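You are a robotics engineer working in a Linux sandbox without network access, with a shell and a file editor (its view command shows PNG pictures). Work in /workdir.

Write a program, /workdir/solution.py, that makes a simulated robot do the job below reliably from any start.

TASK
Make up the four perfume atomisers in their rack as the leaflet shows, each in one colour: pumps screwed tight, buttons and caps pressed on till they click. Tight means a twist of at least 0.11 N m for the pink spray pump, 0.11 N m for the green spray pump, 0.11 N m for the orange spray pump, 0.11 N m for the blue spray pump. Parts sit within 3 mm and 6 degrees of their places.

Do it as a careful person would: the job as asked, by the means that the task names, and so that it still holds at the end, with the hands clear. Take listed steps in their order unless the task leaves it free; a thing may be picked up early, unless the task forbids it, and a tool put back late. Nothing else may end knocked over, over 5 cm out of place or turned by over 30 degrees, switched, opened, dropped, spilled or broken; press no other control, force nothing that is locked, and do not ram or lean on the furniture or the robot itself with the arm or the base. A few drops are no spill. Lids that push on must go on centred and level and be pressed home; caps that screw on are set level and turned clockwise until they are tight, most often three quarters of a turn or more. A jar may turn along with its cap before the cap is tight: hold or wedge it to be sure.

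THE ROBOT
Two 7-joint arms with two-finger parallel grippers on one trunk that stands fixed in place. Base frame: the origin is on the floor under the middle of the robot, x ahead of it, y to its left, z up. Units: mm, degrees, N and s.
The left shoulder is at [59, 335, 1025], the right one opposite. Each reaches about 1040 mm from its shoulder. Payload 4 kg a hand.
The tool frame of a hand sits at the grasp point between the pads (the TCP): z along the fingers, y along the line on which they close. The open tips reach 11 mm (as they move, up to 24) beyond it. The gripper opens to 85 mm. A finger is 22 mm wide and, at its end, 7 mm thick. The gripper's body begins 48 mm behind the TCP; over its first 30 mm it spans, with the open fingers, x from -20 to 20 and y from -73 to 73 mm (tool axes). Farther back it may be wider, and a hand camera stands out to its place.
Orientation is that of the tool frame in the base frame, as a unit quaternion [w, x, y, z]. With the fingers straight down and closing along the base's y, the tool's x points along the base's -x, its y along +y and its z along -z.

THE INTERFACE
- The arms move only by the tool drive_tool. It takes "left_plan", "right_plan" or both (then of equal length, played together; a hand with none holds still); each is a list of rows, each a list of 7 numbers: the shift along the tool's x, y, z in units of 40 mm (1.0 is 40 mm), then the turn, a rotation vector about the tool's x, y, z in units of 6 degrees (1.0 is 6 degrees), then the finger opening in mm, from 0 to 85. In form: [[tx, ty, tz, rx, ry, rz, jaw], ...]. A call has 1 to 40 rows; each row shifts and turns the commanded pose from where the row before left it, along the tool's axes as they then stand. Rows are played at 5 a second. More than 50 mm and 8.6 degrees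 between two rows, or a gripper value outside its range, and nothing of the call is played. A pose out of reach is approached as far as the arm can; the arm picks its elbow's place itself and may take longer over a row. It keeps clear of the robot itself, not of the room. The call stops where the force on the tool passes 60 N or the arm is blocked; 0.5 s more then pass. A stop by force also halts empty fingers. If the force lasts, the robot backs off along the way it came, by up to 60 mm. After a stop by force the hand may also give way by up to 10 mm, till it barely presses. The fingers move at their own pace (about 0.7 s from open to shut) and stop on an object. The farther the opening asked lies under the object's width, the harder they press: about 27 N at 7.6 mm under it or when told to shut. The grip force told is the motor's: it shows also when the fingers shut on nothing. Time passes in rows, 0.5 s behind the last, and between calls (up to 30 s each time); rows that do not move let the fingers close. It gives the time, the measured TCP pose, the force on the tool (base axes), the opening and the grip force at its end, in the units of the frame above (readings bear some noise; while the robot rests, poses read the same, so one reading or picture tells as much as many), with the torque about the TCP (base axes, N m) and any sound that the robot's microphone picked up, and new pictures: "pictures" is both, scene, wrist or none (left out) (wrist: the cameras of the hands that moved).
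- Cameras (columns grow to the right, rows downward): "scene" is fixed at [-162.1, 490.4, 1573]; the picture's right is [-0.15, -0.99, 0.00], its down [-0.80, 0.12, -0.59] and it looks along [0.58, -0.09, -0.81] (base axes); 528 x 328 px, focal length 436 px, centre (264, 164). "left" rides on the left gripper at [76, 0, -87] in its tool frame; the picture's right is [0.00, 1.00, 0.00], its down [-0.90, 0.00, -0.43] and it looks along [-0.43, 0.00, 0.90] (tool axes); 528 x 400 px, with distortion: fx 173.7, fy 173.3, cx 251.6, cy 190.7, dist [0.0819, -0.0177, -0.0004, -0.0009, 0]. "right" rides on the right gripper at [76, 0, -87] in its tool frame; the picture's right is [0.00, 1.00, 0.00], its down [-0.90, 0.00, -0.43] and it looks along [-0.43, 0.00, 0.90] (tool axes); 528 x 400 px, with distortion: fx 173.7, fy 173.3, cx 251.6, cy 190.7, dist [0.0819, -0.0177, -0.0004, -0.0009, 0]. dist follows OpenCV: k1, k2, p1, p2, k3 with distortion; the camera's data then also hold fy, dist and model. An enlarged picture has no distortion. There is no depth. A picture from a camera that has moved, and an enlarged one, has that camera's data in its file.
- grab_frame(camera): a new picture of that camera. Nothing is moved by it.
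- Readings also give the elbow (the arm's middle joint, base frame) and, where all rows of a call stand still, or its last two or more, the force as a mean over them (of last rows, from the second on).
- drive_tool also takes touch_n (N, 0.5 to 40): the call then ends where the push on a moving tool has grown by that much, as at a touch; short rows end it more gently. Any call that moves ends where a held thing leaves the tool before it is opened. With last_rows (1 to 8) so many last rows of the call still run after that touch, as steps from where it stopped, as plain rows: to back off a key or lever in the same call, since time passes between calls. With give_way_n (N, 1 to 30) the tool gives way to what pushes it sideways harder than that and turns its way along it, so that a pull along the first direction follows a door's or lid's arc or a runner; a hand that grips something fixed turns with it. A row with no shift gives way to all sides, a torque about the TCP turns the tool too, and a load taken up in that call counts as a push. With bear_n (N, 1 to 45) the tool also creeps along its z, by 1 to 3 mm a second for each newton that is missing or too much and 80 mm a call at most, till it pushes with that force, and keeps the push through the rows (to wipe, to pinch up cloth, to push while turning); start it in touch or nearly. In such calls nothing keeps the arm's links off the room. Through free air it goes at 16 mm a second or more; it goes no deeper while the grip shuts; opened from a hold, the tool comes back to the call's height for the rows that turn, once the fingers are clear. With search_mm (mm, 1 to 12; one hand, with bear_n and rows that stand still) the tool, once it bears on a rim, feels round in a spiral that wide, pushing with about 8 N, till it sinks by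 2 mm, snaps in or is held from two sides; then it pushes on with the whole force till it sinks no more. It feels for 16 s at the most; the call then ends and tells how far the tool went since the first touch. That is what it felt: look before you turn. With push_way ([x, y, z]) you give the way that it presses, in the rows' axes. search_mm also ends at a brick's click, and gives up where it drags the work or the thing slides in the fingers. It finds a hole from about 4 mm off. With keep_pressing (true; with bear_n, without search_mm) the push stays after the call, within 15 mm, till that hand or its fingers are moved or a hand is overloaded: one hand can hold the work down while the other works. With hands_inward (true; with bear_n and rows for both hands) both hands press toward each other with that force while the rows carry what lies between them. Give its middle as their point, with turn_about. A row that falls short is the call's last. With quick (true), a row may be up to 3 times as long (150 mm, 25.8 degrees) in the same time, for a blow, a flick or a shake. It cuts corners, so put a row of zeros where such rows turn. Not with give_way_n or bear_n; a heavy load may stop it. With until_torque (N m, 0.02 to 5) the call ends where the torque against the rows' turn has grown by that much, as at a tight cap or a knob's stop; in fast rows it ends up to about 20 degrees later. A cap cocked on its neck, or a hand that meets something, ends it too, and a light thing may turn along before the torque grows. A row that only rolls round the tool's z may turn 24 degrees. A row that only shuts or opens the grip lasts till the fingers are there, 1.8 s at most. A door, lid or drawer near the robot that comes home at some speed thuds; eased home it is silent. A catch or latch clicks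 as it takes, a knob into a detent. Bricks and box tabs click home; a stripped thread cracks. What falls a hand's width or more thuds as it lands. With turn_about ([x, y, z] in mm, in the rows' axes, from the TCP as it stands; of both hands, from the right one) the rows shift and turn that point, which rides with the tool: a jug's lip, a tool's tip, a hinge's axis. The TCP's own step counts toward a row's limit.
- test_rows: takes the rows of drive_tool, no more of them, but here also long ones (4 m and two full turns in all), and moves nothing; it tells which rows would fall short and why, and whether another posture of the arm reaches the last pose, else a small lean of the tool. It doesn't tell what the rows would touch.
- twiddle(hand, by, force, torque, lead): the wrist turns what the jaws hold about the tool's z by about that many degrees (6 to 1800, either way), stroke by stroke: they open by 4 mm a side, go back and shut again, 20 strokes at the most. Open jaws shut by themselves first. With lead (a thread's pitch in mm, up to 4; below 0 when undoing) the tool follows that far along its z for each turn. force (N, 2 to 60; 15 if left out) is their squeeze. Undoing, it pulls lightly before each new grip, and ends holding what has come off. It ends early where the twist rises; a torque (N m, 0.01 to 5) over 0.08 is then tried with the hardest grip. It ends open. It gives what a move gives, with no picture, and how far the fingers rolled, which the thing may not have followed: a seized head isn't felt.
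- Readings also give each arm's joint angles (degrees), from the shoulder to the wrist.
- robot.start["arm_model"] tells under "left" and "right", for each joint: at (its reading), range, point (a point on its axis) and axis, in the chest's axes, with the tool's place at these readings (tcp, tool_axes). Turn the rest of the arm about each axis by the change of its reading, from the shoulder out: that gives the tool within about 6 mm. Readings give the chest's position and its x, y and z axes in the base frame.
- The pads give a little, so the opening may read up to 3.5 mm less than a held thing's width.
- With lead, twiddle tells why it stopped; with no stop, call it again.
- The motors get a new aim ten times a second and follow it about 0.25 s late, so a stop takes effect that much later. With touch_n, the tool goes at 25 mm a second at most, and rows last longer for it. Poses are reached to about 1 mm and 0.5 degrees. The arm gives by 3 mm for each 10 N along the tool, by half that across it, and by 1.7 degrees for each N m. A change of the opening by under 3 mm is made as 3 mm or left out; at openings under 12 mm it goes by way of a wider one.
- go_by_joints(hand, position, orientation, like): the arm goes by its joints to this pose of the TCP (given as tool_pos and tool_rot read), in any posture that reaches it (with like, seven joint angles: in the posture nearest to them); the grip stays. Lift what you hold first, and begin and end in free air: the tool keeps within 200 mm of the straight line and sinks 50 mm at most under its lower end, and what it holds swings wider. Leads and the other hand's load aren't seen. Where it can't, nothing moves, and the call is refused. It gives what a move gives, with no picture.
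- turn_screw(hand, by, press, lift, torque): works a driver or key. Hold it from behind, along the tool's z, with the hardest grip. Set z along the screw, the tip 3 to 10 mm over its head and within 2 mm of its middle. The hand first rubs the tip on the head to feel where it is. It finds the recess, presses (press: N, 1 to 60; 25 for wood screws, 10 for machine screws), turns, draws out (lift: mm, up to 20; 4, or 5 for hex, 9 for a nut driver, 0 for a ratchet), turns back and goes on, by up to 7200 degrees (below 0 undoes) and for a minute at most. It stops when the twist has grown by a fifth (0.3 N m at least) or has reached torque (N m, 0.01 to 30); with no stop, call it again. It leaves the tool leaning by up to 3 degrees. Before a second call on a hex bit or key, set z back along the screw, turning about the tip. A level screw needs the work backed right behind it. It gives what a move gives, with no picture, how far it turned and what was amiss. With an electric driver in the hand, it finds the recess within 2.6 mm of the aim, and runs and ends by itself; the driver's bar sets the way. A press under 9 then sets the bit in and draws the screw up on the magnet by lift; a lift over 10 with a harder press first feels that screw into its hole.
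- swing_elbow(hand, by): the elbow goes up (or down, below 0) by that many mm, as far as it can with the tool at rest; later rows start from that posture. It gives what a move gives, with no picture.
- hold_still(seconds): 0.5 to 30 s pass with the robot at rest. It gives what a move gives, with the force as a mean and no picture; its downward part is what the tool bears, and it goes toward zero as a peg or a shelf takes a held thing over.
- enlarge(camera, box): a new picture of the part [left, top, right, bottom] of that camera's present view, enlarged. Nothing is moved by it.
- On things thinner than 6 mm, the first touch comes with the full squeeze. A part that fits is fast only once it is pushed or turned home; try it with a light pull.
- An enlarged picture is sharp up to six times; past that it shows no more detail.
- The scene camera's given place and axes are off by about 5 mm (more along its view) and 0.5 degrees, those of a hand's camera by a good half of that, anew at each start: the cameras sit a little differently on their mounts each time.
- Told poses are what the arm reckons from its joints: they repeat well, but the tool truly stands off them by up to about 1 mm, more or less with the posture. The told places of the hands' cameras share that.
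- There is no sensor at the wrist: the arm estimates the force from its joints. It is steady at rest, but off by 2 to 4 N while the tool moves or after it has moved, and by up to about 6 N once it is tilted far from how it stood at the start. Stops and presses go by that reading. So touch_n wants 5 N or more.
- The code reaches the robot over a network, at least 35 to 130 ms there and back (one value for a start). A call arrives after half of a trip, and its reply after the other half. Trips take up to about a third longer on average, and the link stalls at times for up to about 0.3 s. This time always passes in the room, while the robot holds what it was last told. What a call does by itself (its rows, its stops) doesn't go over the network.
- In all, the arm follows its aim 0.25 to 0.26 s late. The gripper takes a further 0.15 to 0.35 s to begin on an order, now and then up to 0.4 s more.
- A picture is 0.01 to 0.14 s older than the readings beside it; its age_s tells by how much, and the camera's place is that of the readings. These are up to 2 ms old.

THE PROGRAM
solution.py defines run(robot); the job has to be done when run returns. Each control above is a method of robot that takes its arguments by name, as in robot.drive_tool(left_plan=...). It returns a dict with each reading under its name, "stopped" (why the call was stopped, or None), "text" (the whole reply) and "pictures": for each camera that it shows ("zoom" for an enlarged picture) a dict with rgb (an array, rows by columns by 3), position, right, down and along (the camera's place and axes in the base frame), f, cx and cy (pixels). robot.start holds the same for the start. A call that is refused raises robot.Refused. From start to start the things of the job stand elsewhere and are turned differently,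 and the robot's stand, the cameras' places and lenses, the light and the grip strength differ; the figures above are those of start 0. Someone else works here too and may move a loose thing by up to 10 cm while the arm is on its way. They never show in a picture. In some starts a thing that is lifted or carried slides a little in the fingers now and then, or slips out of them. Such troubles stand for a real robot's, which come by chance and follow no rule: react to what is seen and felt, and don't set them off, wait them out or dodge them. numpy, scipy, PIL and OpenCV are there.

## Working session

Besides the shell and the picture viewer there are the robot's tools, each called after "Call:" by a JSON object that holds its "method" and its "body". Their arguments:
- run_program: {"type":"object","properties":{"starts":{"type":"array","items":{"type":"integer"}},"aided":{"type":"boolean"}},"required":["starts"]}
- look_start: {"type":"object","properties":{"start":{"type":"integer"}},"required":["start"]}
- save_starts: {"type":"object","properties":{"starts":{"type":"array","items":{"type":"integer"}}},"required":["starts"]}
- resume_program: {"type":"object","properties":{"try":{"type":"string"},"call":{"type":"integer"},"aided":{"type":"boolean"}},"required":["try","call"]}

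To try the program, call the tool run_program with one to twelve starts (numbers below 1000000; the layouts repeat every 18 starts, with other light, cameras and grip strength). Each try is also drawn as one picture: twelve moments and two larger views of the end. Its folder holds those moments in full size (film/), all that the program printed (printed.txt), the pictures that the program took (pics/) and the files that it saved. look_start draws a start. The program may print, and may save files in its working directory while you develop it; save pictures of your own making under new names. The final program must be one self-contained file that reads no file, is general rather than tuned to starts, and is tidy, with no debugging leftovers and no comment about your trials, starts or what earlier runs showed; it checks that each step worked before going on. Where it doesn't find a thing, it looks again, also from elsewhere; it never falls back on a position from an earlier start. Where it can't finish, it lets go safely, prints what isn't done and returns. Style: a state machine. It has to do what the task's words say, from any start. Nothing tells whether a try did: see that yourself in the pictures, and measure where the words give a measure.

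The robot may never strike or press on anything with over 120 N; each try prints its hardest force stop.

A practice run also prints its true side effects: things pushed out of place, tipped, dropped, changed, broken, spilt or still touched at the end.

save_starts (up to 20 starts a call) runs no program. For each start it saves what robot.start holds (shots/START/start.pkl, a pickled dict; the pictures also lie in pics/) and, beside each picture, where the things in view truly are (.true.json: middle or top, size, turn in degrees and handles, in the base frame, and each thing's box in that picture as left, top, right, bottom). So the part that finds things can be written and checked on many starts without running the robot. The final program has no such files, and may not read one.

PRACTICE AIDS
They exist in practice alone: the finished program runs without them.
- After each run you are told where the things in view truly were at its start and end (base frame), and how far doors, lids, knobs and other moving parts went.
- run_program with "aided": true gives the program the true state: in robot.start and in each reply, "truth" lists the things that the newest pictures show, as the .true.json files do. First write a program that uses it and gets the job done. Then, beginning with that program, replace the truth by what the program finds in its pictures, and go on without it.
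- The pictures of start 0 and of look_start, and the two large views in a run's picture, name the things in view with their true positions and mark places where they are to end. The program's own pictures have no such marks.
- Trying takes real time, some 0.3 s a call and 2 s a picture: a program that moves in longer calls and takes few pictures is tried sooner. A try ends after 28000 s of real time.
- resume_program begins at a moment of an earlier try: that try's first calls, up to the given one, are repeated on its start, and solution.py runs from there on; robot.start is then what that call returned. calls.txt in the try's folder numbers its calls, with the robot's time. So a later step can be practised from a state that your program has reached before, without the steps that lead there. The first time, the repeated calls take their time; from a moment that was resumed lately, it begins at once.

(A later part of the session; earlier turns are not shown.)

Call:
{"method": "run_program", "body": {"starts": [0,3,9,6,10,17], "aided": true}}

```text
start 0: the program ran to its end; ended at 43 s after 55 calls; force stops 0; side effects: none; picture: runs/005_start0/film.png
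truly, at the start (base frame, mm): pink perfume vial middle [362.0, 533.0, 788.0], turned 48.0 degrees; green perfume vial middle [151.0, 631.0, 788.0], turned 53.0 degrees; orange perfume vial middle [499.0, 302.0, 788.0], turned -168.0 degrees; blue perfume vial middle [396.0, 701.0, 788.0], turned 51.0 degrees; pink spray pump middle [664.0, 334.0, 798.0], turned -45.0 degrees; pink spray button middle [190.0, 601.0, 763.0], turned 147.0 degrees; pink atomiser cap middle [670.0, 408.0, 771.0], turned 91.0 degrees; green spray pump middle [742.0, 257.0, 798.0], turned -45.0 degrees; green spray button middle [476.0, 453.0, 763.0], turned -22.0 degrees; green atomiser cap middle [418.0, 402.0, 771.0], turned -92.0 degrees; orange spray pump middle [625.0, 373.0, 798.0], turned -45.0 degrees; orange spray button middle [336.0, 793.0, 763.0], turned 70.0 degrees; orange atomiser cap middle [489.0, 371.0, 771.0], turned -130.0 degrees; blue spray pump middle [703.0, 295.0, 798.0], turned -45.0 degrees; blue spray button middle [337.0, 678.0, 763.0], turned 0.0 degrees; blue atomiser cap middle [843.0, 255.0, 753.0], turned -23.0 degrees
truly, at the end (base frame, mm): pink perfume vial middle [362.0, 533.0, 788.0], turned 48.0 degrees; green perfume vial middle [151.0, 631.0, 788.0], turned 53.0 degrees; orange perfume vial middle [499.0, 302.0, 788.0], turned -168.0 degrees; blue perfume vial middle [396.0, 701.0, 788.0], turned 51.0 degrees; pink spray pump middle [664.0, 334.0, 798.0], turned -45.0 degrees; pink spray button middle [190.0, 601.0, 763.0], turned 147.0 degrees; pink atomiser cap middle [670.0, 408.0, 771.0], turned 91.0 degrees; green spray pump middle [742.0, 257.0, 798.0], turned -45.0 degrees; green spray button middle [476.0, 453.0, 763.0], turned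 -22.0 degrees; green atomiser cap middle [418.0, 402.0, 771.0], turned -92.0 degrees; orange spray pump middle [625.0, 373.0, 798.0], turned -45.0 degrees; orange spray button middle [336.0, 793.0, 763.0], turned 70.0 degrees; orange atomiser cap middle [489.0, 371.0, 771.0], turned -130.0 degrees; blue spray pump middle [703.0, 295.0, 798.0], turned -45.0 degrees; blue spray button middle [337.0, 678.0, 763.0], turned 0.0 degrees; blue atomiser cap middle [843.0, 255.0, 753.0], turned -23.0 degrees
1 None [0.3, 17.8, 21.9, 103.5, -7.6, 60.1, -155.5]
[-0.47 -0.11  0.1 ]
go left n=1 t=18.6 real=0.6 to [442.87 441.51 958.  ] err [-0.77 -0.11  0.1 ] [-0.   -0.11  0.11] F [-0.5, 1.0, 0.1] gap 84.8 0.1 None [0.3, 17.8, 21.9, 103.5, -7.6, 60.1, -155.5]
[-0.77 -0.11  0.1 ]
go left n=1 t=20.4 real=0.8 to [442.87 442.01 958.  ] err [-0.97  0.79  0.2 ] [-0.   -0.11 -0.  ] F [-0.3, 0.4, -0.3] gap 84.8 0.0 None [0.2, 17.8, 21.9, 103.4, -7.6, 60.2, -155.4]
[-0.97  0.69  0.1 ]
go left n=1 t=22.2 real=0.8 to [442.27 441.51 958.  ] err [-0.27 -0.01  0.  ] [-0.   -0.11  0.11] F [-0.1, 1.0, -0.2] gap 84.8 0.0 None [0.3, 17.8, 21.9, 103.5, -7.6, 60.1, -155.5]
[-0.27  0.09  0.1 ]
go left n=1 t=24.0 real=0.7 to [442.27 441.51 958.5 ] err [-0.27  0.09 -0.4 ] [-0.   -0.11  0.11] F [-0.4, 0.8, -0.1] gap 84.8 0.0 None [0.3, 17.8, 21.9, 103.5, -7.6, 60.1, -155.5]
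[-0.27  0.09 -0.4 ]
go left n=1 t=25.8 real=0.9 to [442.27 441.51 958.  ] err [-0.27  0.09  0.1 ] [-0.   -0.11  0.11] F [-0.3, 1.0, 0.1] gap 84.8 0.0 None [0.3, 17.8, 21.9, 103.5, -7.6, 60.1, -155.5]
[-0.27  0.09  0.1 ]
go left n=3 t=28.0 real=1.3 to [491.56 491.22 896.  ] err [-0.76  0.58 -0.7 ] [0.11 0.11 0.11] F [-2.1, -1.2, 0.2] gap 84.8 0.0 None [-6.6, 30.2, 21.1, 97.3, -12.9, 55.0, -147.4]
[-1.06  0.28  0.  ]
go left n=6 t=30.8 real=1.5 to [491.56 491.22 896.  ] err [-0.66 -0.22 -0.3 ] [ 0.26 -0.02  0.08] F [-0.8, -0.3, 0.6] gap 84.8 0.0 None [11.6, 36.3, 50.9, 98.3, -31.9, 60.9, -175.0]
[-0.86  0.08 -0.4 ]
go left n=6 t=34.1 real=2.3 to [491.56 491.22 896.  ] err [-2.16  0.98 -0.7 ] [ 0.32 -0.    9.82] F [-0.6, 0.7, 1.9] gap 84.8 0.1 None [18.4, 83.6, 119.0, 99.0, -78.3, 117.4, -175.1]
[-2.16  0.98 -0.5 ]
go left n=6 t=36.0 real=0.7 to [491.56 491.22 896.  ] err [-3.16  0.88 -0.6 ] [ 0.25  0.28 54.41] F [-0.4, 0.4, 1.6] gap 84.8 0.2 None [18.4, 83.6, 119.0, 99.1, -78.2, 117.4, -175.4]
[-3.16  0.88 -0.6 ]
go left n=6 t=37.9 real=0.6 to [491.56 491.22 896.  ] err [-4.06  1.18 -0.7 ] [ 0.13  0.39 99.41] F [-0.1, 0.5, 1.3] gap 84.8 0.2 None [18.4, 83.6, 119.0, 99.3, -78.1, 117.3, -175.2]
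[-4.06  1.18 -0.6 ]
go left n=6 t=39.7 real=0.7 to [491.56 491.22 896.  ] err [-5.26  1.28 -0.5 ] [ -0.03   0.48 143.92] F [-0.2, 0.7, 0.7] gap 84.8 0.1 None [18.4, 83.6, 119.1, 99.5, -78.0, 117.3, -175.5]
[-5.26  1.28 -0.5 ]
go left n=6 t=41.5 real=0.8 to [491.56 491.22 896.  ] err [-6.36  2.48 -0.7 ] [   0.24   -0.97 -171.49] F [-0.3, 0.4, 1.0] gap 84.8 0.1 None [18.3, 83.4, 119.0, 99.9, -78.1, 117.2, -175.4]
[-6.36  2.48 -0.9 ]

start 3: the program ran to its end; ended at 46 s after 55 calls; force stops 0; side effects: none; picture: runs/005_start3/film.png
truly, at the start (base frame, mm): pink perfume vial middle [337.0, 820.0, 788.0], turned 107.0 degrees; green perfume vial middle [272.0, 935.0, 754.0], turned 44.0 degrees; orange perfume vial middle [382.0, 571.0, 788.0], turned 67.0 degrees; blue perfume vial middle [225.0, 611.0, 788.0], turned -102.0 degrees; pink spray pump middle [664.0, 405.0, 798.0], turned -45.0 degrees; pink spray button middle [166.0, 749.0, 763.0], turned -133.0 degrees; pink atomiser cap middle [719.0, 196.0, 753.0], turned 115.0 degrees; green spray pump middle [742.0, 327.0, 798.0], turned -45.0 degrees; green spray button middle [344.0, 649.0, 763.0], turned -36.0 degrees; green atomiser cap middle [451.0, 492.0, 771.0], turned 179.0 degrees; orange spray pump middle [625.0, 444.0, 798.0], turned -45.0 degrees; orange spray button middle [378.0, 621.0, 763.0], turned 127.0 degrees; orange atomiser cap middle [622.0, 580.0, 771.0], turned 91.0 degrees; blue spray pump middle [703.0, 366.0, 798.0], turned -45.0 degrees; blue spray button middle [351.0, 718.0, 763.0], turned 117.0 degrees; blue atomiser cap middle [774.0, 381.0, 771.0], turned -9.0 degrees
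truly, at the end (base frame, mm): pink perfume vial middle [337.0, 820.0, 788.0], turned 107.0 degrees; green perfume vial middle [272.0, 935.0, 754.0], turned 44.0 degrees; orange perfume vial middle [382.0, 571.0, 788.0], turned 67.0 degrees; blue perfume vial middle [225.0, 611.0, 788.0], turned -102.0 degrees; pink spray pump middle [664.0, 405.0, 798.0], turned -45.0 degrees; pink atomiser cap middle [719.0, 196.0, 753.0], turned 115.0 degrees; green spray pump middle [742.0, 327.0, 798.0], turned -45.0 degrees; green spray button middle [344.0, 649.0, 763.0], turned -36.0 degrees; green atomiser cap middle [451.0, 492.0, 771.0], turned 179.0 degrees; orange spray pump middle [625.0, 444.0, 798.0], turned -45.0 degrees; orange spray button middle [378.0, 621.0, 763.0], turned 127.0 degrees; orange atomiser cap middle [622.0, 580.0, 771.0], turned 91.0 degrees; blue spray pump middle [703.0, 366.0, 798.0], turned -45.0 degrees; blue spray button middle [351.0, 718.0, 763.0], turned 117.0 degrees; blue atomiser cap middle [774.0, 381.0, 771.0], turned -9.0 degrees; atomiser rack middle [506.0, 577.0, 772.0], turned -45.0 degrees
5.0 0.0 None [-11.2, 21.1, 19.9, 98.5, -7.9, 62.0, -146.5]
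[-0.37 -0.5   0.2 ]
go left n=1 t=19.8 real=0.9 to [443.17 513.3  958.  ] err [-0.67 -0.5   0.2 ] [ 0.11  0.11 -0.11] F [0.4, -0.2, 0.1] gap 85.0 0.1 None [-11.2, 21.1, 19.9, 98.5, -7.9, 62.0, -146.5]
[-0.67 -0.5   0.2 ]
go left n=1 t=21.9 real=0.8 to [443.17 513.8  958.  ] err [0.33 0.2  0.3 ] [ 0.11  0.23 -0.11] F [1.2, -0.1, 0.6] gap 85.0 0.0 None [-11.3, 21.2, 19.9, 98.2, -8.0, 62.1, -146.3]
[0.23 0.1  0.3 ]
go left n=1 t=24.0 real=1.2 to [442.57 513.3  958.  ] err [-0.27 -0.5   0.4 ] [ 0.11  0.23 -0.11] F [0.3, -0.4, 0.4] gap 85.0 0.0 None [-11.2, 21.1, 19.9, 98.5, -8.0, 62.0, -146.4]
[-0.27 -0.5   0.5 ]
go left n=1 t=25.9 real=0.7 to [442.57 513.3  958.5 ] err [-0.27 -0.5  -0.1 ] [ 0.11  0.11 -0.11] F [0.4, -0.2, 0.4] gap 85.0 0.0 None [-11.2, 21.0, 19.9, 98.5, -7.9, 62.0, -146.4]
[-0.27 -0.5   0.  ]
go left n=1 t=27.8 real=0.7 to [442.57 513.3  958.  ] err [-0.27 -0.5   0.5 ] [ 0.11  0.11 -0.11] F [0.4, -0.3, 0.4] gap 85.0 0.1 None [-11.2, 21.0, 19.9, 98.5, -7.9, 62.0, -146.4]
[-0.27 -0.5   0.5 ]
go left n=3 t=30.1 real=1.9 to [492.06 562.79 896.  ] err [-0.06  0.31 -0.7 ] [ 0.23  0.34 -0.11] F [0.1, -0.7, 0.4] gap 85.0 0.1 None [-16.3, 33.7, 19.1, 90.7, -12.4, 58.0, -140.9]
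[-0.26 -0.19 -0.3 ]
go left n=6 t=33.1 real=1.7 to [492.06 562.79 896.  ] err [-0.16 -0.39  0.3 ] [-0.04  0.11 -0.03] F [1.1, -1.1, -0.2] gap 85.0 0.0 None [-5.0, 36.3, 37.7, 91.5, -24.4, 60.8, -175.6]
[-0.06 -0.29  0.4 ]
go left n=6 t=36.5 real=1.7 to [492.06 562.79 896.  ] err [-0.96  0.11  0.3 ] [ 0.16 -0.    7.38] F [0.6, -0.2, -0.1] gap 85.0 0.1 None [8.7, 83.5, 117.9, 92.5, -81.6, 117.4, -175.2]
[-1.16  0.31  0.2 ]
go left n=6 t=38.5 real=0.9 to [492.06 562.79 896.  ] err [-2.46 -0.19  0.1 ] [ 0.2   0.17 51.81] F [0.9, 0.2, 0.4] gap 85.0 0.2 None [8.7, 83.4, 117.8, 92.7, -81.5, 117.4, -175.5]
[-2.36 -0.19  0.2 ]
go left n=6 t=40.5 real=0.9 to [492.06 562.79 896.  ] err [-3.26 -0.19  0.4 ] [ 0.13  0.26 96.81] F [0.9, 0.0, 0.3] gap 85.0 0.0 None [8.7, 83.4, 117.8, 92.9, -81.4, 117.3, -175.3]
[-3.26 -0.19  0.4 ]
go left n=6 t=42.5 real=0.6 to [492.06 562.79 896.  ] err [-4.56  0.61 -0.9 ] [ -0.03   0.47 141.32] F [0.9, -0.3, 0.3] gap 85.0 0.1 None [8.6, 83.5, 117.8, 93.1, -81.3, 117.3, -175.5]
[-4.46  0.51 -0.8 ]
go left n=6 t=44.5 real=0.7 to [492.06 562.79 896.  ] err [-5.56  0.21 -0.8 ] [  -0.12   -1.11 -173.67] F [0.8, -0.6, 0.7] gap 85.0 0.1 None [8.8, 83.4, 117.8, 93.9, -81.4, 117.1, -175.1]
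[-5.66  0.31 -0.8 ]

start 9: the program ran to its end; ended at 47 s after 55 calls; force stops 0; side effects: none; picture: runs/005_start9/film.png
truly, at the start (base frame, mm): pink perfume vial middle [408.0, 429.0, 788.0], turned -27.0 degrees; green perfume vial middle [359.0, 539.0, 788.0], turned -155.0 degrees; orange perfume vial middle [353.0, 719.0, 788.0], turned 26.0 degrees; blue perfume vial middle [297.0, 632.0, 788.0], turned -152.0 degrees; pink spray pump middle [699.0, 299.0, 798.0], turned -45.0 degrees; pink spray button middle [395.0, 570.0, 763.0], turned -132.0 degrees; pink atomiser cap middle [752.0, 366.0, 771.0], turned -2.0 degrees; green spray pump middle [777.0, 221.0, 798.0], turned -45.0 degrees; green spray button middle [414.0, 478.0, 763.0], turned -145.0 degrees; green atomiser cap middle [821.0, 252.0, 771.0], turned -163.0 degrees; orange spray pump middle [661.0, 338.0, 798.0], turned -45.0 degrees; orange spray button middle [327.0, 782.0, 746.0], turned 48.0 degrees; orange atomiser cap middle [767.0, 298.0, 771.0], turned -155.0 degrees; blue spray pump middle [738.0, 260.0, 798.0], turned -45.0 degrees; blue spray button middle [397.0, 651.0, 763.0], turned -51.0 degrees; blue atomiser cap middle [485.0, 331.0, 771.0], turned 103.0 degrees
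truly, at the end (base frame, mm): pink perfume vial middle [408.0, 429.0, 788.0], turned -27.0 degrees; green perfume vial middle [359.0, 539.0, 788.0], turned -155.0 degrees; orange perfume vial middle [353.0, 719.0, 788.0], turned 26.0 degrees; blue perfume vial middle [297.0, 632.0, 788.0], turned -152.0 degrees; pink spray pump middle [699.0, 299.0, 798.0], turned -45.0 degrees; pink spray button middle [395.0, 570.0, 763.0], turned -132.0 degrees; pink atomiser cap middle [752.0, 366.0, 771.0], turned -2.0 degrees; green spray pump middle [777.0, 221.0, 798.0], turned -45.0 degrees; green spray button middle [414.0, 478.0, 763.0], turned -145.0 degrees; green atomiser cap middle [821.0, 252.0, 771.0], turned -163.0 degrees; orange spray pump middle [661.0, 338.0, 798.0], turned -45.0 degrees; orange atomiser cap middle [767.0, 298.0, 771.0], turned -155.0 degrees; blue spray pump middle [738.0, 260.0, 798.0], turned -45.0 degrees; blue spray button middle [397.0, 651.0, 763.0], turned -51.0 degrees; blue atomiser cap middle [485.0, 331.0, 771.0], turned 103.0 degrees; atomiser rack middle [542.0, 471.0, 772.0], turned -45.0 degrees
gap 84.8 0.1 None [10.2, 22.0, 29.0, 98.5, -11.8, 62.5, -157.4]
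[-0.37  0.12  0.  ]
go left n=1 t=20.7 real=1.0 to [479.47 408.08 958.  ] err [ 0.13  0.22 -0.1 ] [ 0.  0. -0.] F [-0.1, -0.6, -0.3] gap 84.8 0.0 None [10.1, 22.2, 29.0, 98.3, -11.9, 62.6, -157.4]
[ 0.13  0.22 -0.1 ]
go left n=1 t=22.7 real=1.2 to [479.47 408.58 958.  ] err [ 0.13 -0.28 -0.1 ] [ 0.  0. -0.] F [-0.2, -0.7, -0.4] gap 84.8 0.1 None [10.1, 22.2, 29.0, 98.3, -11.9, 62.6, -157.4]
[ 0.13 -0.28 -0.1 ]
go left n=1 t=24.6 real=0.9 to [478.87 408.08 958.  ] err [-0.17  0.12 -0.1 ] [ 0.  0. -0.] F [0.1, -0.3, -0.4] gap 84.8 0.0 None [10.2, 22.0, 29.0, 98.5, -11.8, 62.5, -157.4]
[-0.07  0.02 -0.1 ]
go left n=1 t=26.8 real=0.9 to [478.87 408.08 958.5 ] err [-0.37  0.12  0.4 ] [ 0.  0. -0.] F [-0.1, -0.3, -0.6] gap 84.8 0.1 None [10.2, 22.0, 29.0, 98.4, -11.8, 62.7, -157.5]
[-0.47  0.12  0.3 ]
go left n=1 t=28.7 real=1.3 to [478.87 408.08 958.  ] err [-0.47  0.02 -0.4 ] [ 0.  0. -0.] F [0.0, -0.6, -0.7] gap 84.8 0.0 None [10.2, 22.0, 29.0, 98.5, -11.8, 62.5, -157.4]
[-0.47  0.02 -0.3 ]
go left n=3 t=31.1 real=1.0 to [528.57 457.36 896.  ] err [ 0.43  0.24 -0.7 ] [ 0.11  0.23 -0.  ] F [0.5, -1.2, -0.6] gap 84.8 0.0 None [1.9, 34.0, 27.2, 92.0, -17.5, 58.5, -149.3]
[0.03 0.24 0.1 ]
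go left n=6 t=34.2 real=1.6 to [528.57 457.36 896.  ] err [-0.27  0.04 -0.2 ] [-0.11 -0.04 -0.39] F [-0.1, -1.2, -1.4] gap 84.8 0.0 None [19.8, 43.2, 60.4, 93.1, -39.9, 67.9, -175.6]
[-0.17 -0.06 -0.2 ]
go left n=6 t=37.4 real=2.3 to [528.57 457.36 896.  ] err [-0.37  0.34 -0.4 ] [-0.08 -0.08 19.95] F [0.0, -0.7, -0.1] gap 84.8 0.1 None [22.2, 83.6, 118.0, 93.3, -80.9, 117.3, -175.3]
[-0.37  0.34 -0.3 ]
go left n=6 t=39.5 real=0.7 to [528.57 457.36 896.  ] err [-1.47  0.34 -0.3 ] [-0.05 -0.11 64.38] F [0.1, -1.0, -0.8] gap 84.8 0.0 None [22.3, 83.5, 118.0, 93.4, -80.8, 117.3, -175.6]
[-1.47  0.44 -0.3 ]
go left n=6 t=41.6 real=1.0 to [528.57 457.36 896.  ] err [-2.47  0.34 -0.5 ] [ -0.    -0.13 109.38] F [0.0, -1.5, -0.8] gap 84.8 0.0 None [22.3, 83.5, 118.0, 93.6, -80.7, 117.3, -175.4]
[-2.47  0.34 -0.5 ]
go left n=6 t=43.7 real=0.8 to [528.57 457.36 896.  ] err [-3.47  1.24 -0.4 ] [  0.32   0.47 153.96] F [0.4, -2.0, -1.2] gap 84.8 0.1 None [22.3, 83.5, 118.1, 94.4, -80.9, 117.1, -175.3]
[-3.47  1.24 -0.5 ]
go left n=6 t=45.8 real=0.9 to [528.57 457.36 896.  ] err [-4.47  1.34 -0.1 ] [  -0.12   -0.58 -161.03] F [0.6, -1.5, -1.2] gap 84.8 0.1 None [22.4, 83.5, 118.1, 94.6, -80.7, 117.0, -175.2]
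[-4.47  1.34 -0.1 ]

start 6: the program ran to its end; ended at 50 s after 55 calls; force stops 0; side effects: none; picture: runs/005_start6/film.png
truly, at the start (base frame, mm): pink perfume vial middle [511.0, -273.0, 788.0], turned -67.0 degrees; green perfume vial middle [637.0, -324.0, 788.0], turned -179.0 degrees; orange perfume vial middle [574.0, -565.0, 788.0], turned -53.0 degrees; blue perfume vial middle [653.0, -158.0, 788.0], turned 98.0 degrees; pink spray pump middle [370.0, -628.0, 798.0], turned -135.0 degrees; pink spray button middle [374.0, -416.0, 763.0], turned -100.0 degrees; pink atomiser cap middle [418.0, -473.0, 771.0], turned -32.0 degrees; green spray pump middle [292.0, -706.0, 798.0], turned -135.0 degrees; green spray button middle [786.0, -286.0, 763.0], turned 2.0 degrees; green atomiser cap middle [190.0, -618.0, 771.0], turned 65.0 degrees; orange spray pump middle [409.0, -590.0, 798.0], turned -135.0 degrees; orange spray button middle [815.0, -309.0, 763.0], turned 120.0 degrees; orange atomiser cap middle [318.0, -752.0, 771.0], turned 28.0 degrees; blue spray pump middle [331.0, -667.0, 798.0], turned -135.0 degrees; blue spray button middle [607.0, -270.0, 763.0], turned 98.0 degrees; blue atomiser cap middle [475.0, -645.0, 771.0], turned -169.0 degrees
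truly, at the end (base frame, mm): pink perfume vial middle [511.0, -273.0, 788.0], turned -67.0 degrees; green perfume vial middle [637.0, -324.0, 788.0], turned -179.0 degrees; orange perfume vial middle [574.0, -565.0, 788.0], turned -53.0 degrees; blue perfume vial middle [653.0, -158.0, 788.0], turned 98.0 degrees; pink spray button middle [374.0, -416.0, 763.0], turned -100.0 degrees; pink atomiser cap middle [418.0, -473.0, 771.0], turned -32.0 degrees; green spray pump middle [292.0, -706.0, 798.0], turned -135.0 degrees; green spray button middle [786.0, -286.0, 763.0], turned 2.0 degrees; green atomiser cap middle [190.0, -618.0, 771.0], turned 65.0 degrees; orange spray button middle [815.0, -309.0, 763.0], turned 120.0 degrees; blue spray button middle [607.0, -270.0, 763.0], turned 98.0 degrees; blue atomiser cap middle [475.0, -645.0, 771.0], turned -169.0 degrees; atomiser rack middle [542.0, -471.0, 772.0], turned -135.0 degrees; atomiser work board middle [521.0, -450.0, 771.0], turned -135.0 degrees; atomiser leaflet middle [738.0, -710.0, 873.0], turned -133.0 degrees
e [4.1, 21.4, 20.4, 98.1, -8.2, 62.1, -161.4]
[ 0.02 -0.13 -0.4 ]
go right n=1 t=20.8 real=0.9 to [ 479.68 -407.87  958.  ] err [-0.28 -0.13 -0.4 ] [0.   0.11 0.34] F [-0.8, -0.3, -0.4] gap 85.2 0.1 None [4.1, 21.4, 20.4, 98.1, -8.2, 62.1, -161.4]
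[-0.28 -0.13 -0.4 ]
go right n=1 t=22.6 real=1.0 to [ 479.68 -407.37  958.  ] err [-0.28 -0.63 -0.4 ] [0.   0.11 0.34] F [-0.7, -0.3, -0.4] gap 85.2 0.1 None [4.1, 21.4, 20.4, 98.1, -8.2, 62.1, -161.4]
[-0.28 -0.63 -0.4 ]
go right n=1 t=24.5 real=0.7 to [ 479.08 -407.87  958.  ] err [ 0.32 -0.13 -0.4 ] [0.   0.11 0.34] F [-0.7, -0.2, -0.4] gap 85.2 0.0 None [4.1, 21.4, 20.4, 98.1, -8.2, 62.1, -161.4]
[ 0.32 -0.13 -0.4 ]
go right n=1 t=26.4 real=0.7 to [ 479.08 -407.87  958.5 ] err [0.32 0.07 0.3 ] [0.   0.11 0.34] F [-1.1, -0.2, -0.6] gap 85.2 0.0 None [4.2, 21.3, 20.4, 98.0, -8.2, 62.2, -161.5]
[0.22 0.07 0.2 ]
go right n=1 t=28.2 real=1.4 to [ 479.08 -407.87  958.  ] err [ 0.22 -0.13 -0.5 ] [0.   0.11 0.34] F [-1.3, -0.6, -0.2] gap 85.2 0.0 None [4.1, 21.4, 20.4, 98.1, -8.2, 62.1, -161.4]
[ 0.32 -0.23 -0.4 ]
go right n=3 t=30.7 real=1.3 to [ 528.36 -457.57  896.  ] err [-0.16 -0.53 -0.1 ] [0.   0.23 0.34] F [-2.2, -0.4, 1.1] gap 85.2 0.0 None [-2.7, 33.0, 19.8, 92.0, -12.6, 57.4, -153.9]
[-0.16 -0.53 -0.1 ]
go right n=6 t=33.7 real=2.0 to [ 528.36 -457.57  896.  ] err [ 0.04 -0.53  0.1 ] [-0.13  0.32 -0.13] F [-1.2, 0.2, 0.5] gap 85.2 0.0 None [-10.6, 32.3, 7.3, 91.5, -4.5, 56.6, -115.7]
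[ 0.04 -0.43 -0.2 ]
go right n=6 t=36.6 real=2.2 to [ 528.36 -457.57  896.  ] err [-0.26 -0.73  0.  ] [-0.24  0.08 -0.16] F [-1.5, -0.6, -0.9] gap 85.2 0.1 None [-17.6, 32.6, -3.4, 91.2, 2.4, 56.6, -76.4]
[-0.16 -0.73  0.  ]
go right n=6 t=39.6 real=1.5 to [ 528.36 -457.57  896.  ] err [-0.06 -0.83 -0.1 ] [-0.15 -0.06  0.03] F [-2.2, 1.6, 1.0] gap 85.2 0.2 None [-25.4, 33.6, -15.7, 91.0, 10.5, 57.1, -38.6]
[-0.06 -0.73  0.2 ]
go right n=6 t=42.6 real=1.9 to [ 528.36 -457.57  896.  ] err [-0.26 -0.13 -0.1 ] [-0.23  0.    0.11] F [-1.3, -0.3, 1.5] gap 85.2 0.0 None [-32.9, 35.5, -28.1, 91.0, 19.0, 58.2, -1.0]
[-0.06 -0.03  0.  ]
go right n=6 t=45.6 real=1.6 to [ 528.36 -457.57  896.  ] err [ 0.34 -0.53  0.4 ] [-0.26  0.02 -0.03] F [-1.0, 1.3, 0.1] gap 85.2 0.1 None [-39.1, 38.2, -38.9, 90.7, 26.7, 60.5, 37.8]
[ 0.14 -0.63  0.3 ]
go right n=6 t=48.6 real=1.9 to [ 528.36 -457.57  896.  ] err [-0.46 -0.73  0.4 ] [-0.32  0.   -0.16] F [-0.9, 0.7, 1.9] gap 85.2 0.1 None [-45.2, 42.4, -50.9, 90.7, 35.6, 64.0, 75.7]
[-0.36 -0.53  0.4 ]

start 10: the program ran to its end; ended at 52 s after 55 calls; force stops 0; side effects: none; picture: runs/005_start10/film.png
truly, at the start (base frame, mm): pink perfume vial middle [592.0, -224.0, 788.0], turned 32.0 degrees; green perfume vial middle [453.0, -363.0, 788.0], turned 66.0 degrees; orange perfume vial middle [376.0, -450.0, 788.0], turned -31.0 degrees; blue perfume vial middle [537.0, -364.0, 788.0], turned -146.0 degrees; pink spray pump middle [335.0, -664.0, 798.0], turned -135.0 degrees; pink spray button middle [390.0, -381.0, 763.0], turned -40.0 degrees; pink atomiser cap middle [567.0, -551.0, 771.0], turned -119.0 degrees; green spray pump middle [257.0, -742.0, 798.0], turned -135.0 degrees; green spray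 button middle [527.0, -587.0, 763.0], turned 72.0 degrees; green atomiser cap middle [351.0, -732.0, 771.0], turned -128.0 degrees; orange spray pump middle [374.0, -625.0, 798.0], turned -135.0 degrees; orange spray button middle [464.0, -448.0, 763.0], turned 29.0 degrees; orange atomiser cap middle [327.0, -515.0, 771.0], turned -107.0 degrees; blue spray pump middle [296.0, -703.0, 798.0], turned -135.0 degrees; blue spray button middle [470.0, -411.0, 763.0], turned -69.0 degrees; blue atomiser cap middle [190.0, -670.0, 771.0], turned -90.0 degrees
truly, at the end (base frame, mm): pink perfume vial middle [592.0, -224.0, 788.0], turned 32.0 degrees; green perfume vial middle [453.0, -363.0, 788.0], turned 66.0 degrees; orange perfume vial middle [376.0, -450.0, 788.0], turned -31.0 degrees; blue perfume vial middle [537.0, -364.0, 788.0], turned -146.0 degrees; pink spray button middle [390.0, -381.0, 763.0], turned -40.0 degrees; pink atomiser cap middle [567.0, -551.0, 771.0], turned -119.0 degrees; green spray pump middle [257.0, -742.0, 798.0], turned -135.0 degrees; green spray button middle [527.0, -587.0, 763.0], turned 72.0 degrees; green atomiser cap middle [351.0, -732.0, 771.0], turned -128.0 degrees; orange spray button middle [464.0, -448.0, 763.0], turned 29.0 degrees; orange atomiser cap middle [327.0, -515.0, 771.0], turned -107.0 degrees; blue spray button middle [470.0, -411.0, 763.0], turned -69.0 degrees; blue atomiser cap middle [190.0, -670.0, 771.0], turned -90.0 degrees; atomiser rack middle [506.0, -506.0, 772.0], turned -135.0 degrees; atomiser work board middle [485.0, -485.0, 771.0], turned -135.0 degrees; atomiser leaflet middle [701.0, -728.0, 873.0], turned -135.0 degrees
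8.3, 25.1, 103.2, -8.7, 60.5, -154.2]
[ 0.   -0.03  0.1 ]
go right n=1 t=21.5 real=0.9 to [ 443.9  -442.57  958.  ] err [ 0.3  -0.43  0.1 ] [ 0.11  0.   -0.11] F [0.1, 1.5, 0.0] gap 85.1 0.1 None [2.6, 18.4, 25.1, 103.0, -8.8, 60.5, -154.2]
[ 0.2  -0.33  0.  ]
go right n=1 t=23.5 real=1.2 to [ 443.9  -442.07  958.  ] err [ 0.2  -0.83  0.  ] [ 0.11  0.11 -0.11] F [0.2, 1.6, -0.2] gap 85.1 0.0 None [2.6, 18.4, 25.1, 103.0, -8.8, 60.5, -154.2]
[ 0.2  -0.83  0.  ]
go right n=1 t=25.4 real=1.0 to [ 443.3  -442.57  958.  ] err [ 0.    0.37 -0.1 ] [ 0.11  0.11 -0.11] F [0.2, 1.6, -0.2] gap 85.1 0.1 None [2.7, 18.3, 25.2, 103.2, -8.7, 60.5, -154.2]
[ 0.1   0.27 -0.1 ]
go right n=1 t=27.4 real=0.9 to [ 443.3  -442.57  958.5 ] err [ 0.1   0.27 -0.6 ] [ 0.11  0.11 -0.11] F [0.0, 1.4, -0.3] gap 85.1 0.1 None [2.7, 18.3, 25.2, 103.2, -8.7, 60.5, -154.2]
[ 0.1   0.27 -0.6 ]
go right n=1 t=29.5 real=1.4 to [ 443.3  -442.57  958.  ] err [ 0.1   0.27 -0.1 ] [ 0.11  0.11 -0.11] F [0.1, 1.5, -0.3] gap 85.1 0.0 None [2.7, 18.3, 25.2, 103.2, -8.7, 60.5, -154.2]
[ 0.1   0.27 -0.1 ]
go right n=3 t=31.9 real=1.2 to [ 492.79 -492.06  896.  ] err [ 0.21 -0.14 -0.6 ] [-0.11  0.23 -0.11] F [-0.8, 0.7, -0.1] gap 85.1 0.0 None [-4.7, 30.8, 23.9, 96.9, -14.5, 55.6, -146.0]
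[-0.09 -0.24 -0.3 ]
go right n=6 t=35.1 real=2.1 to [ 492.79 -492.06  896.  ] err [ 0.21 -0.34 -0.1 ] [-0.15  0.06 -0.13] F [1.0, 1.2, -0.1] gap 85.1 0.1 None [-11.9, 29.9, 13.0, 96.5, -7.8, 54.7, -107.1]
[ 0.21 -0.24 -0.4 ]
go right n=6 t=38.2 real=2.5 to [ 492.79 -492.06  896.  ] err [ 0.21 -0.64  0.3 ] [0.   0.   0.16] F [0.1, 1.0, -1.1] gap 85.1 0.2 None [-20.5, 29.7, 0.4, 96.3, -0.2, 54.1, -69.1]
[ 0.21 -0.54  0.5 ]
go right n=6 t=41.3 real=1.9 to [ 492.79 -492.06  896.  ] err [-0.09 -0.54 -0.2 ] [ 0.21 -0.09 -0.08] F [0.6, 1.1, 0.0] gap 85.1 0.0 None [-28.1, 30.3, -10.6, 96.2, 6.3, 54.1, -29.7]
[ 0.01 -0.44  0.1 ]
go right n=6 t=44.5 real=1.8 to [ 492.79 -492.06  896.  ] err [ 0.11 -0.54  0.2 ] [ 0.11 -0.   -0.  ] F [0.3, 1.3, 1.4] gap 85.1 0.1 None [-35.9, 31.9, -23.0, 95.7, 14.5, 55.4, 7.9]
[ 0.11 -0.54  0.3 ]
go right n=6 t=47.6 real=1.9 to [ 492.79 -492.06  896.  ] err [ 0.11 -0.64  0.1 ] [-0.21 -0.09  0.08] F [0.3, 1.4, 0.4] gap 85.1 0.1 None [-42.6, 34.2, -33.9, 95.6, 22.1, 56.9, 45.9]
[ 0.11 -0.54  0.1 ]
go right n=6 t=50.7 real=1.7 to [ 492.79 -492.06  896.  ] err [ 0.31 -0.14 -0.2 ] [-0.24 -0.08 -0.16] F [0.0, 2.0, -0.7] gap 85.1 0.1 None [-49.6, 38.1, -46.6, 95.4, 31.3, 60.1, 83.2]
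[ 0.11 -0.04  0.1 ]

start 17: the program ran to its end; ended at 47 s after 55 calls; force stops 0; side effects: none; picture: runs/005_start17/film.png
truly, at the start (base frame, mm): pink perfume vial middle [565.0, -292.0, 788.0], turned -62.0 degrees; green perfume vial middle [750.0, -285.0, 788.0], turned 15.0 degrees; orange perfume vial middle [485.0, -297.0, 788.0], turned -177.0 degrees; blue perfume vial middle [775.0, -35.0, 754.0], turned -41.0 degrees; pink spray pump middle [405.0, -593.0, 798.0], turned -135.0 degrees; pink spray button middle [719.0, -217.0, 763.0], turned 26.0 degrees; pink atomiser cap middle [383.0, -517.0, 771.0], turned -158.0 degrees; green spray pump middle [328.0, -671.0, 798.0], turned -135.0 degrees; green spray button middle [627.0, -507.0, 763.0], turned -7.0 degrees; green atomiser cap middle [527.0, -347.0, 771.0], turned 20.0 degrees; orange spray pump middle [444.0, -554.0, 798.0], turned -135.0 degrees; orange spray button middle [832.0, -244.0, 763.0], turned 33.0 degrees; orange atomiser cap middle [243.0, -577.0, 771.0], turned -160.0 degrees; blue spray pump middle [367.0, -632.0, 798.0], turned -135.0 degrees; blue spray button middle [662.0, -191.0, 763.0], turned 168.0 degrees; blue atomiser cap middle [388.0, -675.0, 771.0], turned -65.0 degrees
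truly, at the end (base frame, mm): pink perfume vial middle [565.0, -292.0, 788.0], turned -62.0 degrees; green perfume vial middle [750.0, -285.0, 788.0], turned 15.0 degrees; orange perfume vial middle [485.0, -297.0, 788.0], turned -177.0 degrees; blue perfume vial middle [775.0, -35.0, 754.0], turned -41.0 degrees; pink spray pump middle [405.0, -593.0, 798.0], turned -135.0 degrees; pink spray button middle [719.0, -217.0, 763.0], turned 26.0 degrees; pink atomiser cap middle [383.0, -517.0, 771.0], turned -158.0 degrees; green spray pump middle [328.0, -671.0, 798.0], turned -135.0 degrees; green spray button middle [627.0, -507.0, 763.0], turned -7.0 degrees; green atomiser cap middle [527.0, -347.0, 771.0], turned 20.0 degrees; orange spray pump middle [444.0, -554.0, 798.0], turned -135.0 degrees; orange spray button middle [832.0, -244.0, 763.0], turned 33.0 degrees; orange atomiser cap middle [243.0, -577.0, 771.0], turned -160.0 degrees; blue spray pump middle [367.0, -632.0, 798.0], turned -135.0 degrees; blue spray button middle [662.0, -191.0, 763.0], turned 168.0 degrees; blue atomiser cap middle [388.0, -675.0, 771.0], turned -65.0 degrees
gap 84.8 0.1 None [8.1, 24.7, 19.6, 92.9, -9.0, 63.9, -166.2]
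[-0.11  0.17 -0.3 ]
go right n=1 t=19.8 real=0.9 to [ 513.11 -371.27  958.  ] err [-0.51  0.17 -0.3 ] [ 0.  0. -0.] F [0.6, -1.6, -0.2] gap 84.8 0.1 None [8.1, 24.7, 19.6, 92.9, -9.0, 63.9, -166.2]
[-0.41  0.17 -0.3 ]
go right n=1 t=21.6 real=0.6 to [ 513.11 -370.77  958.  ] err [ 0.59  0.07 -0.2 ] [ 0.  0. -0.] F [-0.2, -1.0, 0.3] gap 84.8 0.0 None [8.2, 24.8, 19.6, 92.7, -9.0, 64.0, -166.3]
[ 0.49  0.07 -0.2 ]
go right n=1 t=23.4 real=1.4 to [ 512.51 -371.27  958.  ] err [-0.11 -0.03 -0.2 ] [ 0.  0. -0.] F [1.2, -1.4, -0.4] gap 84.8 0.0 None [8.2, 24.7, 19.6, 92.9, -9.0, 63.9, -166.2]
[-0.01 -0.03 -0.3 ]
go right n=1 t=25.2 real=0.8 to [ 512.51 -371.27  958.5 ] err [-0.01  0.07 -0.8 ] [ 0.  0. -0.] F [1.3, -1.4, -0.6] gap 84.8 0.1 None [8.2, 24.7, 19.6, 92.9, -9.0, 63.9, -166.2]
[-0.01 -0.03 -0.8 ]
go right n=1 t=27.0 real=0.7 to [ 512.51 -371.27  958.  ] err [-0.01 -0.03 -0.3 ] [ 0.  0. -0.] F [1.3, -1.4, -0.5] gap 84.8 0.1 None [8.2, 24.7, 19.6, 92.9, -9.0, 63.9, -166.2]
[-0.01  0.07 -0.3 ]
go right n=3 t=29.2 real=1.5 to [ 562.22 -420.56  896.  ] err [ 0.58  0.36 -0.3 ] [-0.11  0.   -0.  ] F [0.5, -2.1, 0.0] gap 84.8 0.0 None [1.2, 35.8, 19.0, 86.6, -12.8, 59.8, -159.0]
[ 0.28  0.36 -0.7 ]
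go right n=6 t=32.0 real=2.2 to [ 562.22 -420.56  896.  ] err [ 0.48 -0.44 -0.3 ] [-0.15  0.06 -0.13] F [0.2, -0.1, 0.4] gap 84.8 0.1 None [-6.3, 35.1, 6.8, 86.3, -4.6, 58.8, -120.7]
[ 0.58 -0.04 -0.2 ]
go right n=6 t=34.9 real=2.0 to [ 562.22 -420.56  896.  ] err [-0.12  0.26 -0.4 ] [-0.16  0.   -0.  ] F [0.6, -0.4, 0.6] gap 84.8 0.1 None [-12.7, 35.4, -3.8, 86.0, 2.6, 58.9, -81.8]
[-0.02  0.56 -0.  ]
go right n=6 t=37.8 real=1.2 to [ 562.22 -420.56  896.  ] err [-0.02  0.16 -0.2 ] [-0.11  0.04 -0.23] F [0.2, 0.5, 0.7] gap 84.8 0.1 None [-20.0, 36.4, -16.0, 85.8, 11.1, 59.4, -43.5]
[ 0.28  0.36 -0.5 ]
go right n=6 t=40.6 real=1.9 to [ 562.22 -420.56  896.  ] err [ 0.78  0.36 -0.4 ] [-0.11  0.   -0.11] F [0.3, -1.3, 1.5] gap 84.8 0.0 None [-26.8, 38.5, -28.0, 85.5, 19.7, 60.9, -5.5]
[ 0.58  0.46 -0.5 ]
go right n=6 t=43.5 real=2.2 to [ 562.22 -420.56  896.  ] err [ 0.88  0.86 -0.8 ] [-0.15  0.06  0.08] F [0.7, 0.3, -0.3] gap 84.8 0.0 None [-32.4, 41.1, -38.5, 85.4, 27.4, 62.9, 33.2]
[ 0.78  0.86 -0.9 ]
go right n=6 t=46.4 real=2.0 to [ 562.22 -420.56  896.  ] err [ 0.08  0.66 -0.8 ] [ 0.08 -0.08 -0.  ] F [-0.3, -1.9, -0.2] gap 84.8 0.1 None [-37.7, 45.1, -50.0, 85.2, 36.3, 66.8, 71.6]
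[ 0.18  0.76 -0.6 ]
```

```bash
cd /workdir; ls runs runs/005_start0; cut -c1-250 runs/005_start0/printed.txt
```

```text
runs:
002_start12
003_start7
004_start7
005_start0
005_start10
005_start17
005_start3
005_start6
005_start9

runs/005_start0:
calls.txt
film
film.png
log.pkl
pics
printed.txt
solution.py
go left n=5 t=1.5 real=1.7 to [442.27 441.51 958.  ] err [-0.07 -0.41 -0.4 ] [-0.11  0.11 -0.  ] F [-0.2, 0.6, 0.0] gap 85.2 0.2 None [0.4, 17.9, 21.9, 103.4, -7.5, 60.2, -155.7]
[-0.17 -0.11  0.1 ]
grip 85 3.3 85.2 0.0 [-0.4, 0.7, -0.1] [442.1 441.4 958.1] None
grip 60 5.9 60.4 0.1 [-0.5, 0.9, -0.1] [442.1 441.4 958.1] None
grip 40 8.3 40.4 0.0 [-0.4, 0.8, 0.1] [442.1 441.4 958.1] None
grip 20 10.6 20.4 0.0 [-0.4, 0.8, 0.0] [442.1 441.4 958.1] None
grip 0 13.0 0.0 20.1 [-0.4, 1.0, -0.1] [442.1 441.4 958.1] None
grip 85 16.1 84.8 0.0 [-0.4, 0.9, -0.4] [442.1 441.4 958.1] None
go left n=1 t=16.9 real=0.8 to [442.57 441.51 958.  ] err [-0.47 -0.11  0.1 ] [-0.   -0.11  0.11] F [-0.4, 0.7, 0.0] gap 84.8 0.1 None [0.3, 17.8, 21.9, 103.5, -7.6, 60.1, -155.5]
[-0.47 -0.11  0.1 ]
go left n=1 t=18.6 real=0.6 to [442.87 441.51 958.  ] err [-0.77 -0.11  0.1 ] [-0.   -0.11  0.11] F [-0.5, 1.0, 0.1] gap 84.8 0.1 None [0.3, 17.8, 21.9, 103.5, -7.6, 60.1, -155.5]
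[-0.77 -0.11  0.1 ]
go left n=1 t=20.4 real=0.8 to [442.87 442.01 958.  ] err [-0.97  0.79  0.2 ] [-0.   -0.11 -0.  ] F [-0.3, 0.4, -0.3] gap 84.8 0.0 None [0.2, 17.8, 21.9, 103.4, -7.6, 60.2, -155.4]
[-0.97  0.69  0.1 ]
go left n=1 t=22.2 real=0.8 to [442.27 441.51 958.  ] err [-0.27 -0.01  0.  ] [-0.   -0.11  0.11] F [-0.1, 1.0, -0.2] gap 84.8 0.0 None [0.3, 17.8, 21.9, 103.5, -7.6, 60.1, -155.5]
[-0.27  0.09  0.1 ]
go left n=1 t=24.0 real=0.7 to [442.27 441.51 958.5 ] err [-0.27  0.09 -0.4 ] [-0.   -0.11  0.11] F [-0.4, 0.8, -0.1] gap 84.8 0.0 None [0.3, 17.8, 21.9, 103.5, -7.6, 60.1, -155.5]
[-0.27  0.09 -0.4 ]
go left n=1 t=25.8 real=0.9 to [442.27 441.51 958.  ] err [-0.27  0.09  0.1 ] [-0.   -0.11  0.11] F [-0.3, 1.0, 0.1] gap 84.8 0.0 None [0.3, 17.8, 21.9, 103.5, -7.6, 60.1, -155.5]
[-0.27  0.09  0.1 ]
go left n=3 t=28.0 real=1.3 to [491.56 491.22 896.  ] err [-0.76  0.58 -0.7 ] [0.11 0.11 0.11] F [-2.1, -1.2, 0.2] gap 84.8 0.0 None [-6.6, 30.2, 21.1, 97.3, -12.9, 55.0, -147.4]
[-1.06  0.28  0.  ]
go left n=6 t=30.8 real=1.5 to [491.56 491.22 896.  ] err [-0.66 -0.22 -0.3 ] [ 0.26 -0.02  0.08] F [-0.8, -0.3, 0.6] gap 84.8 0.0 None [11.6, 36.3, 50.9, 98.3, -31.9, 60.9, -175.0]
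[-0.86  0.08 -0.4 ]
go left n=6 t=34.1 real=2.3 to [491.56 491.22 896.  ] err [-2.16  0.98 -0.7 ] [ 0.32 -0.    9.82] F [-0.6, 0.7, 1.9] gap 84.8 0.1 None [18.4, 83.6, 119.0, 99.0, -78.3, 117.4, -175.1]
[-2.16  0.98 -0.5 ]
go left n=6 t=36.0 real=0.7 to [491.56 491.22 896.  ] err [-3.16  0.88 -0.6 ] [ 0.25  0.28 54.41] F [-0.4, 0.4, 1.6] gap 84.8 0.2 None [18.4, 83.6, 119.0, 99.1, -78.2, 117.4, -175.4]
[-3.16  0.88 -0.6 ]
go left n=6 t=37.9 real=0.6 to [491.56 491.22 896.  ] err [-4.06  1.18 -0.7 ] [ 0.13  0.39 99.41] F [-0.1, 0.5, 1.3] gap 84.8 0.2 None [18.4, 83.6, 119.0, 99.3, -78.1, 117.3, -175.2]
[-4.06  1.18 -0.6 ]
go left n=6 t=39.7 real=0.7 to [491.56 491.22 896.  ] err [-5.26  1.28 -0.5 ] [ -0.03   0.48 143.92] F [-0.2, 0.7, 0.7] gap 84.8 0.1 None [18.4, 83.6, 119.1, 99.5, -78.0, 117.3, -175.5]
[-5.26  1.28 -0.5 ]
go left n=6 t=41.5 real=0.8 to [491.56 491.22 896.  ] err [-6.36  2.48 -0.7 ] [   0.24   -0.97 -171.49] F [-0.3, 0.4, 1.0] gap 84.8 0.1 None [18.3, 83.4, 119.0, 99.9, -78.1, 117.2, -175.4]
[-6.36  2.48 -0.9 ]
```

```bash
cd /workdir; cat > dev/showlog.py <<'E'
import sys,pickle,re,os
from PIL import Image, ImageDraw
out,cols=sys.argv[1],int(sys.argv[2]); ims=[]
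sc=float(os.environ.get('SC',1))
for a in sys.argv[3:]:
    d,pat=a.split(':')
    for q in pickle.load(open(f'runs/{d}/log.pkl','rb')):
        if re.fullmatch(pat,q['tag']):
            i=Image.fromarray(q['rgb']); i=i.resize((int(i.width*sc),int(i.height*sc)),Image.LANCZOS); ImageDraw.Draw(i).text((2,2),d+' '+q['tag'],fill=(255,255,0)); ims.append(i)
w=max(i.width for i in ims);h=max(i.height for i in ims)
M=Image.new('RGB',(w*cols,h*((len(ims)+cols-1)//cols)))
for k,i in enumerate(ims): M.paste(i,(w*(k%cols),h*(k//cols)))
M.save(out)
E
python3 dev/showlog.py dev/a.png 3 '005_start6:fing85|fingL|fingR|fing40|fing0z|roll0' '005_start10:fingL|fing0z|roll2'
```

```text
(no output)
```

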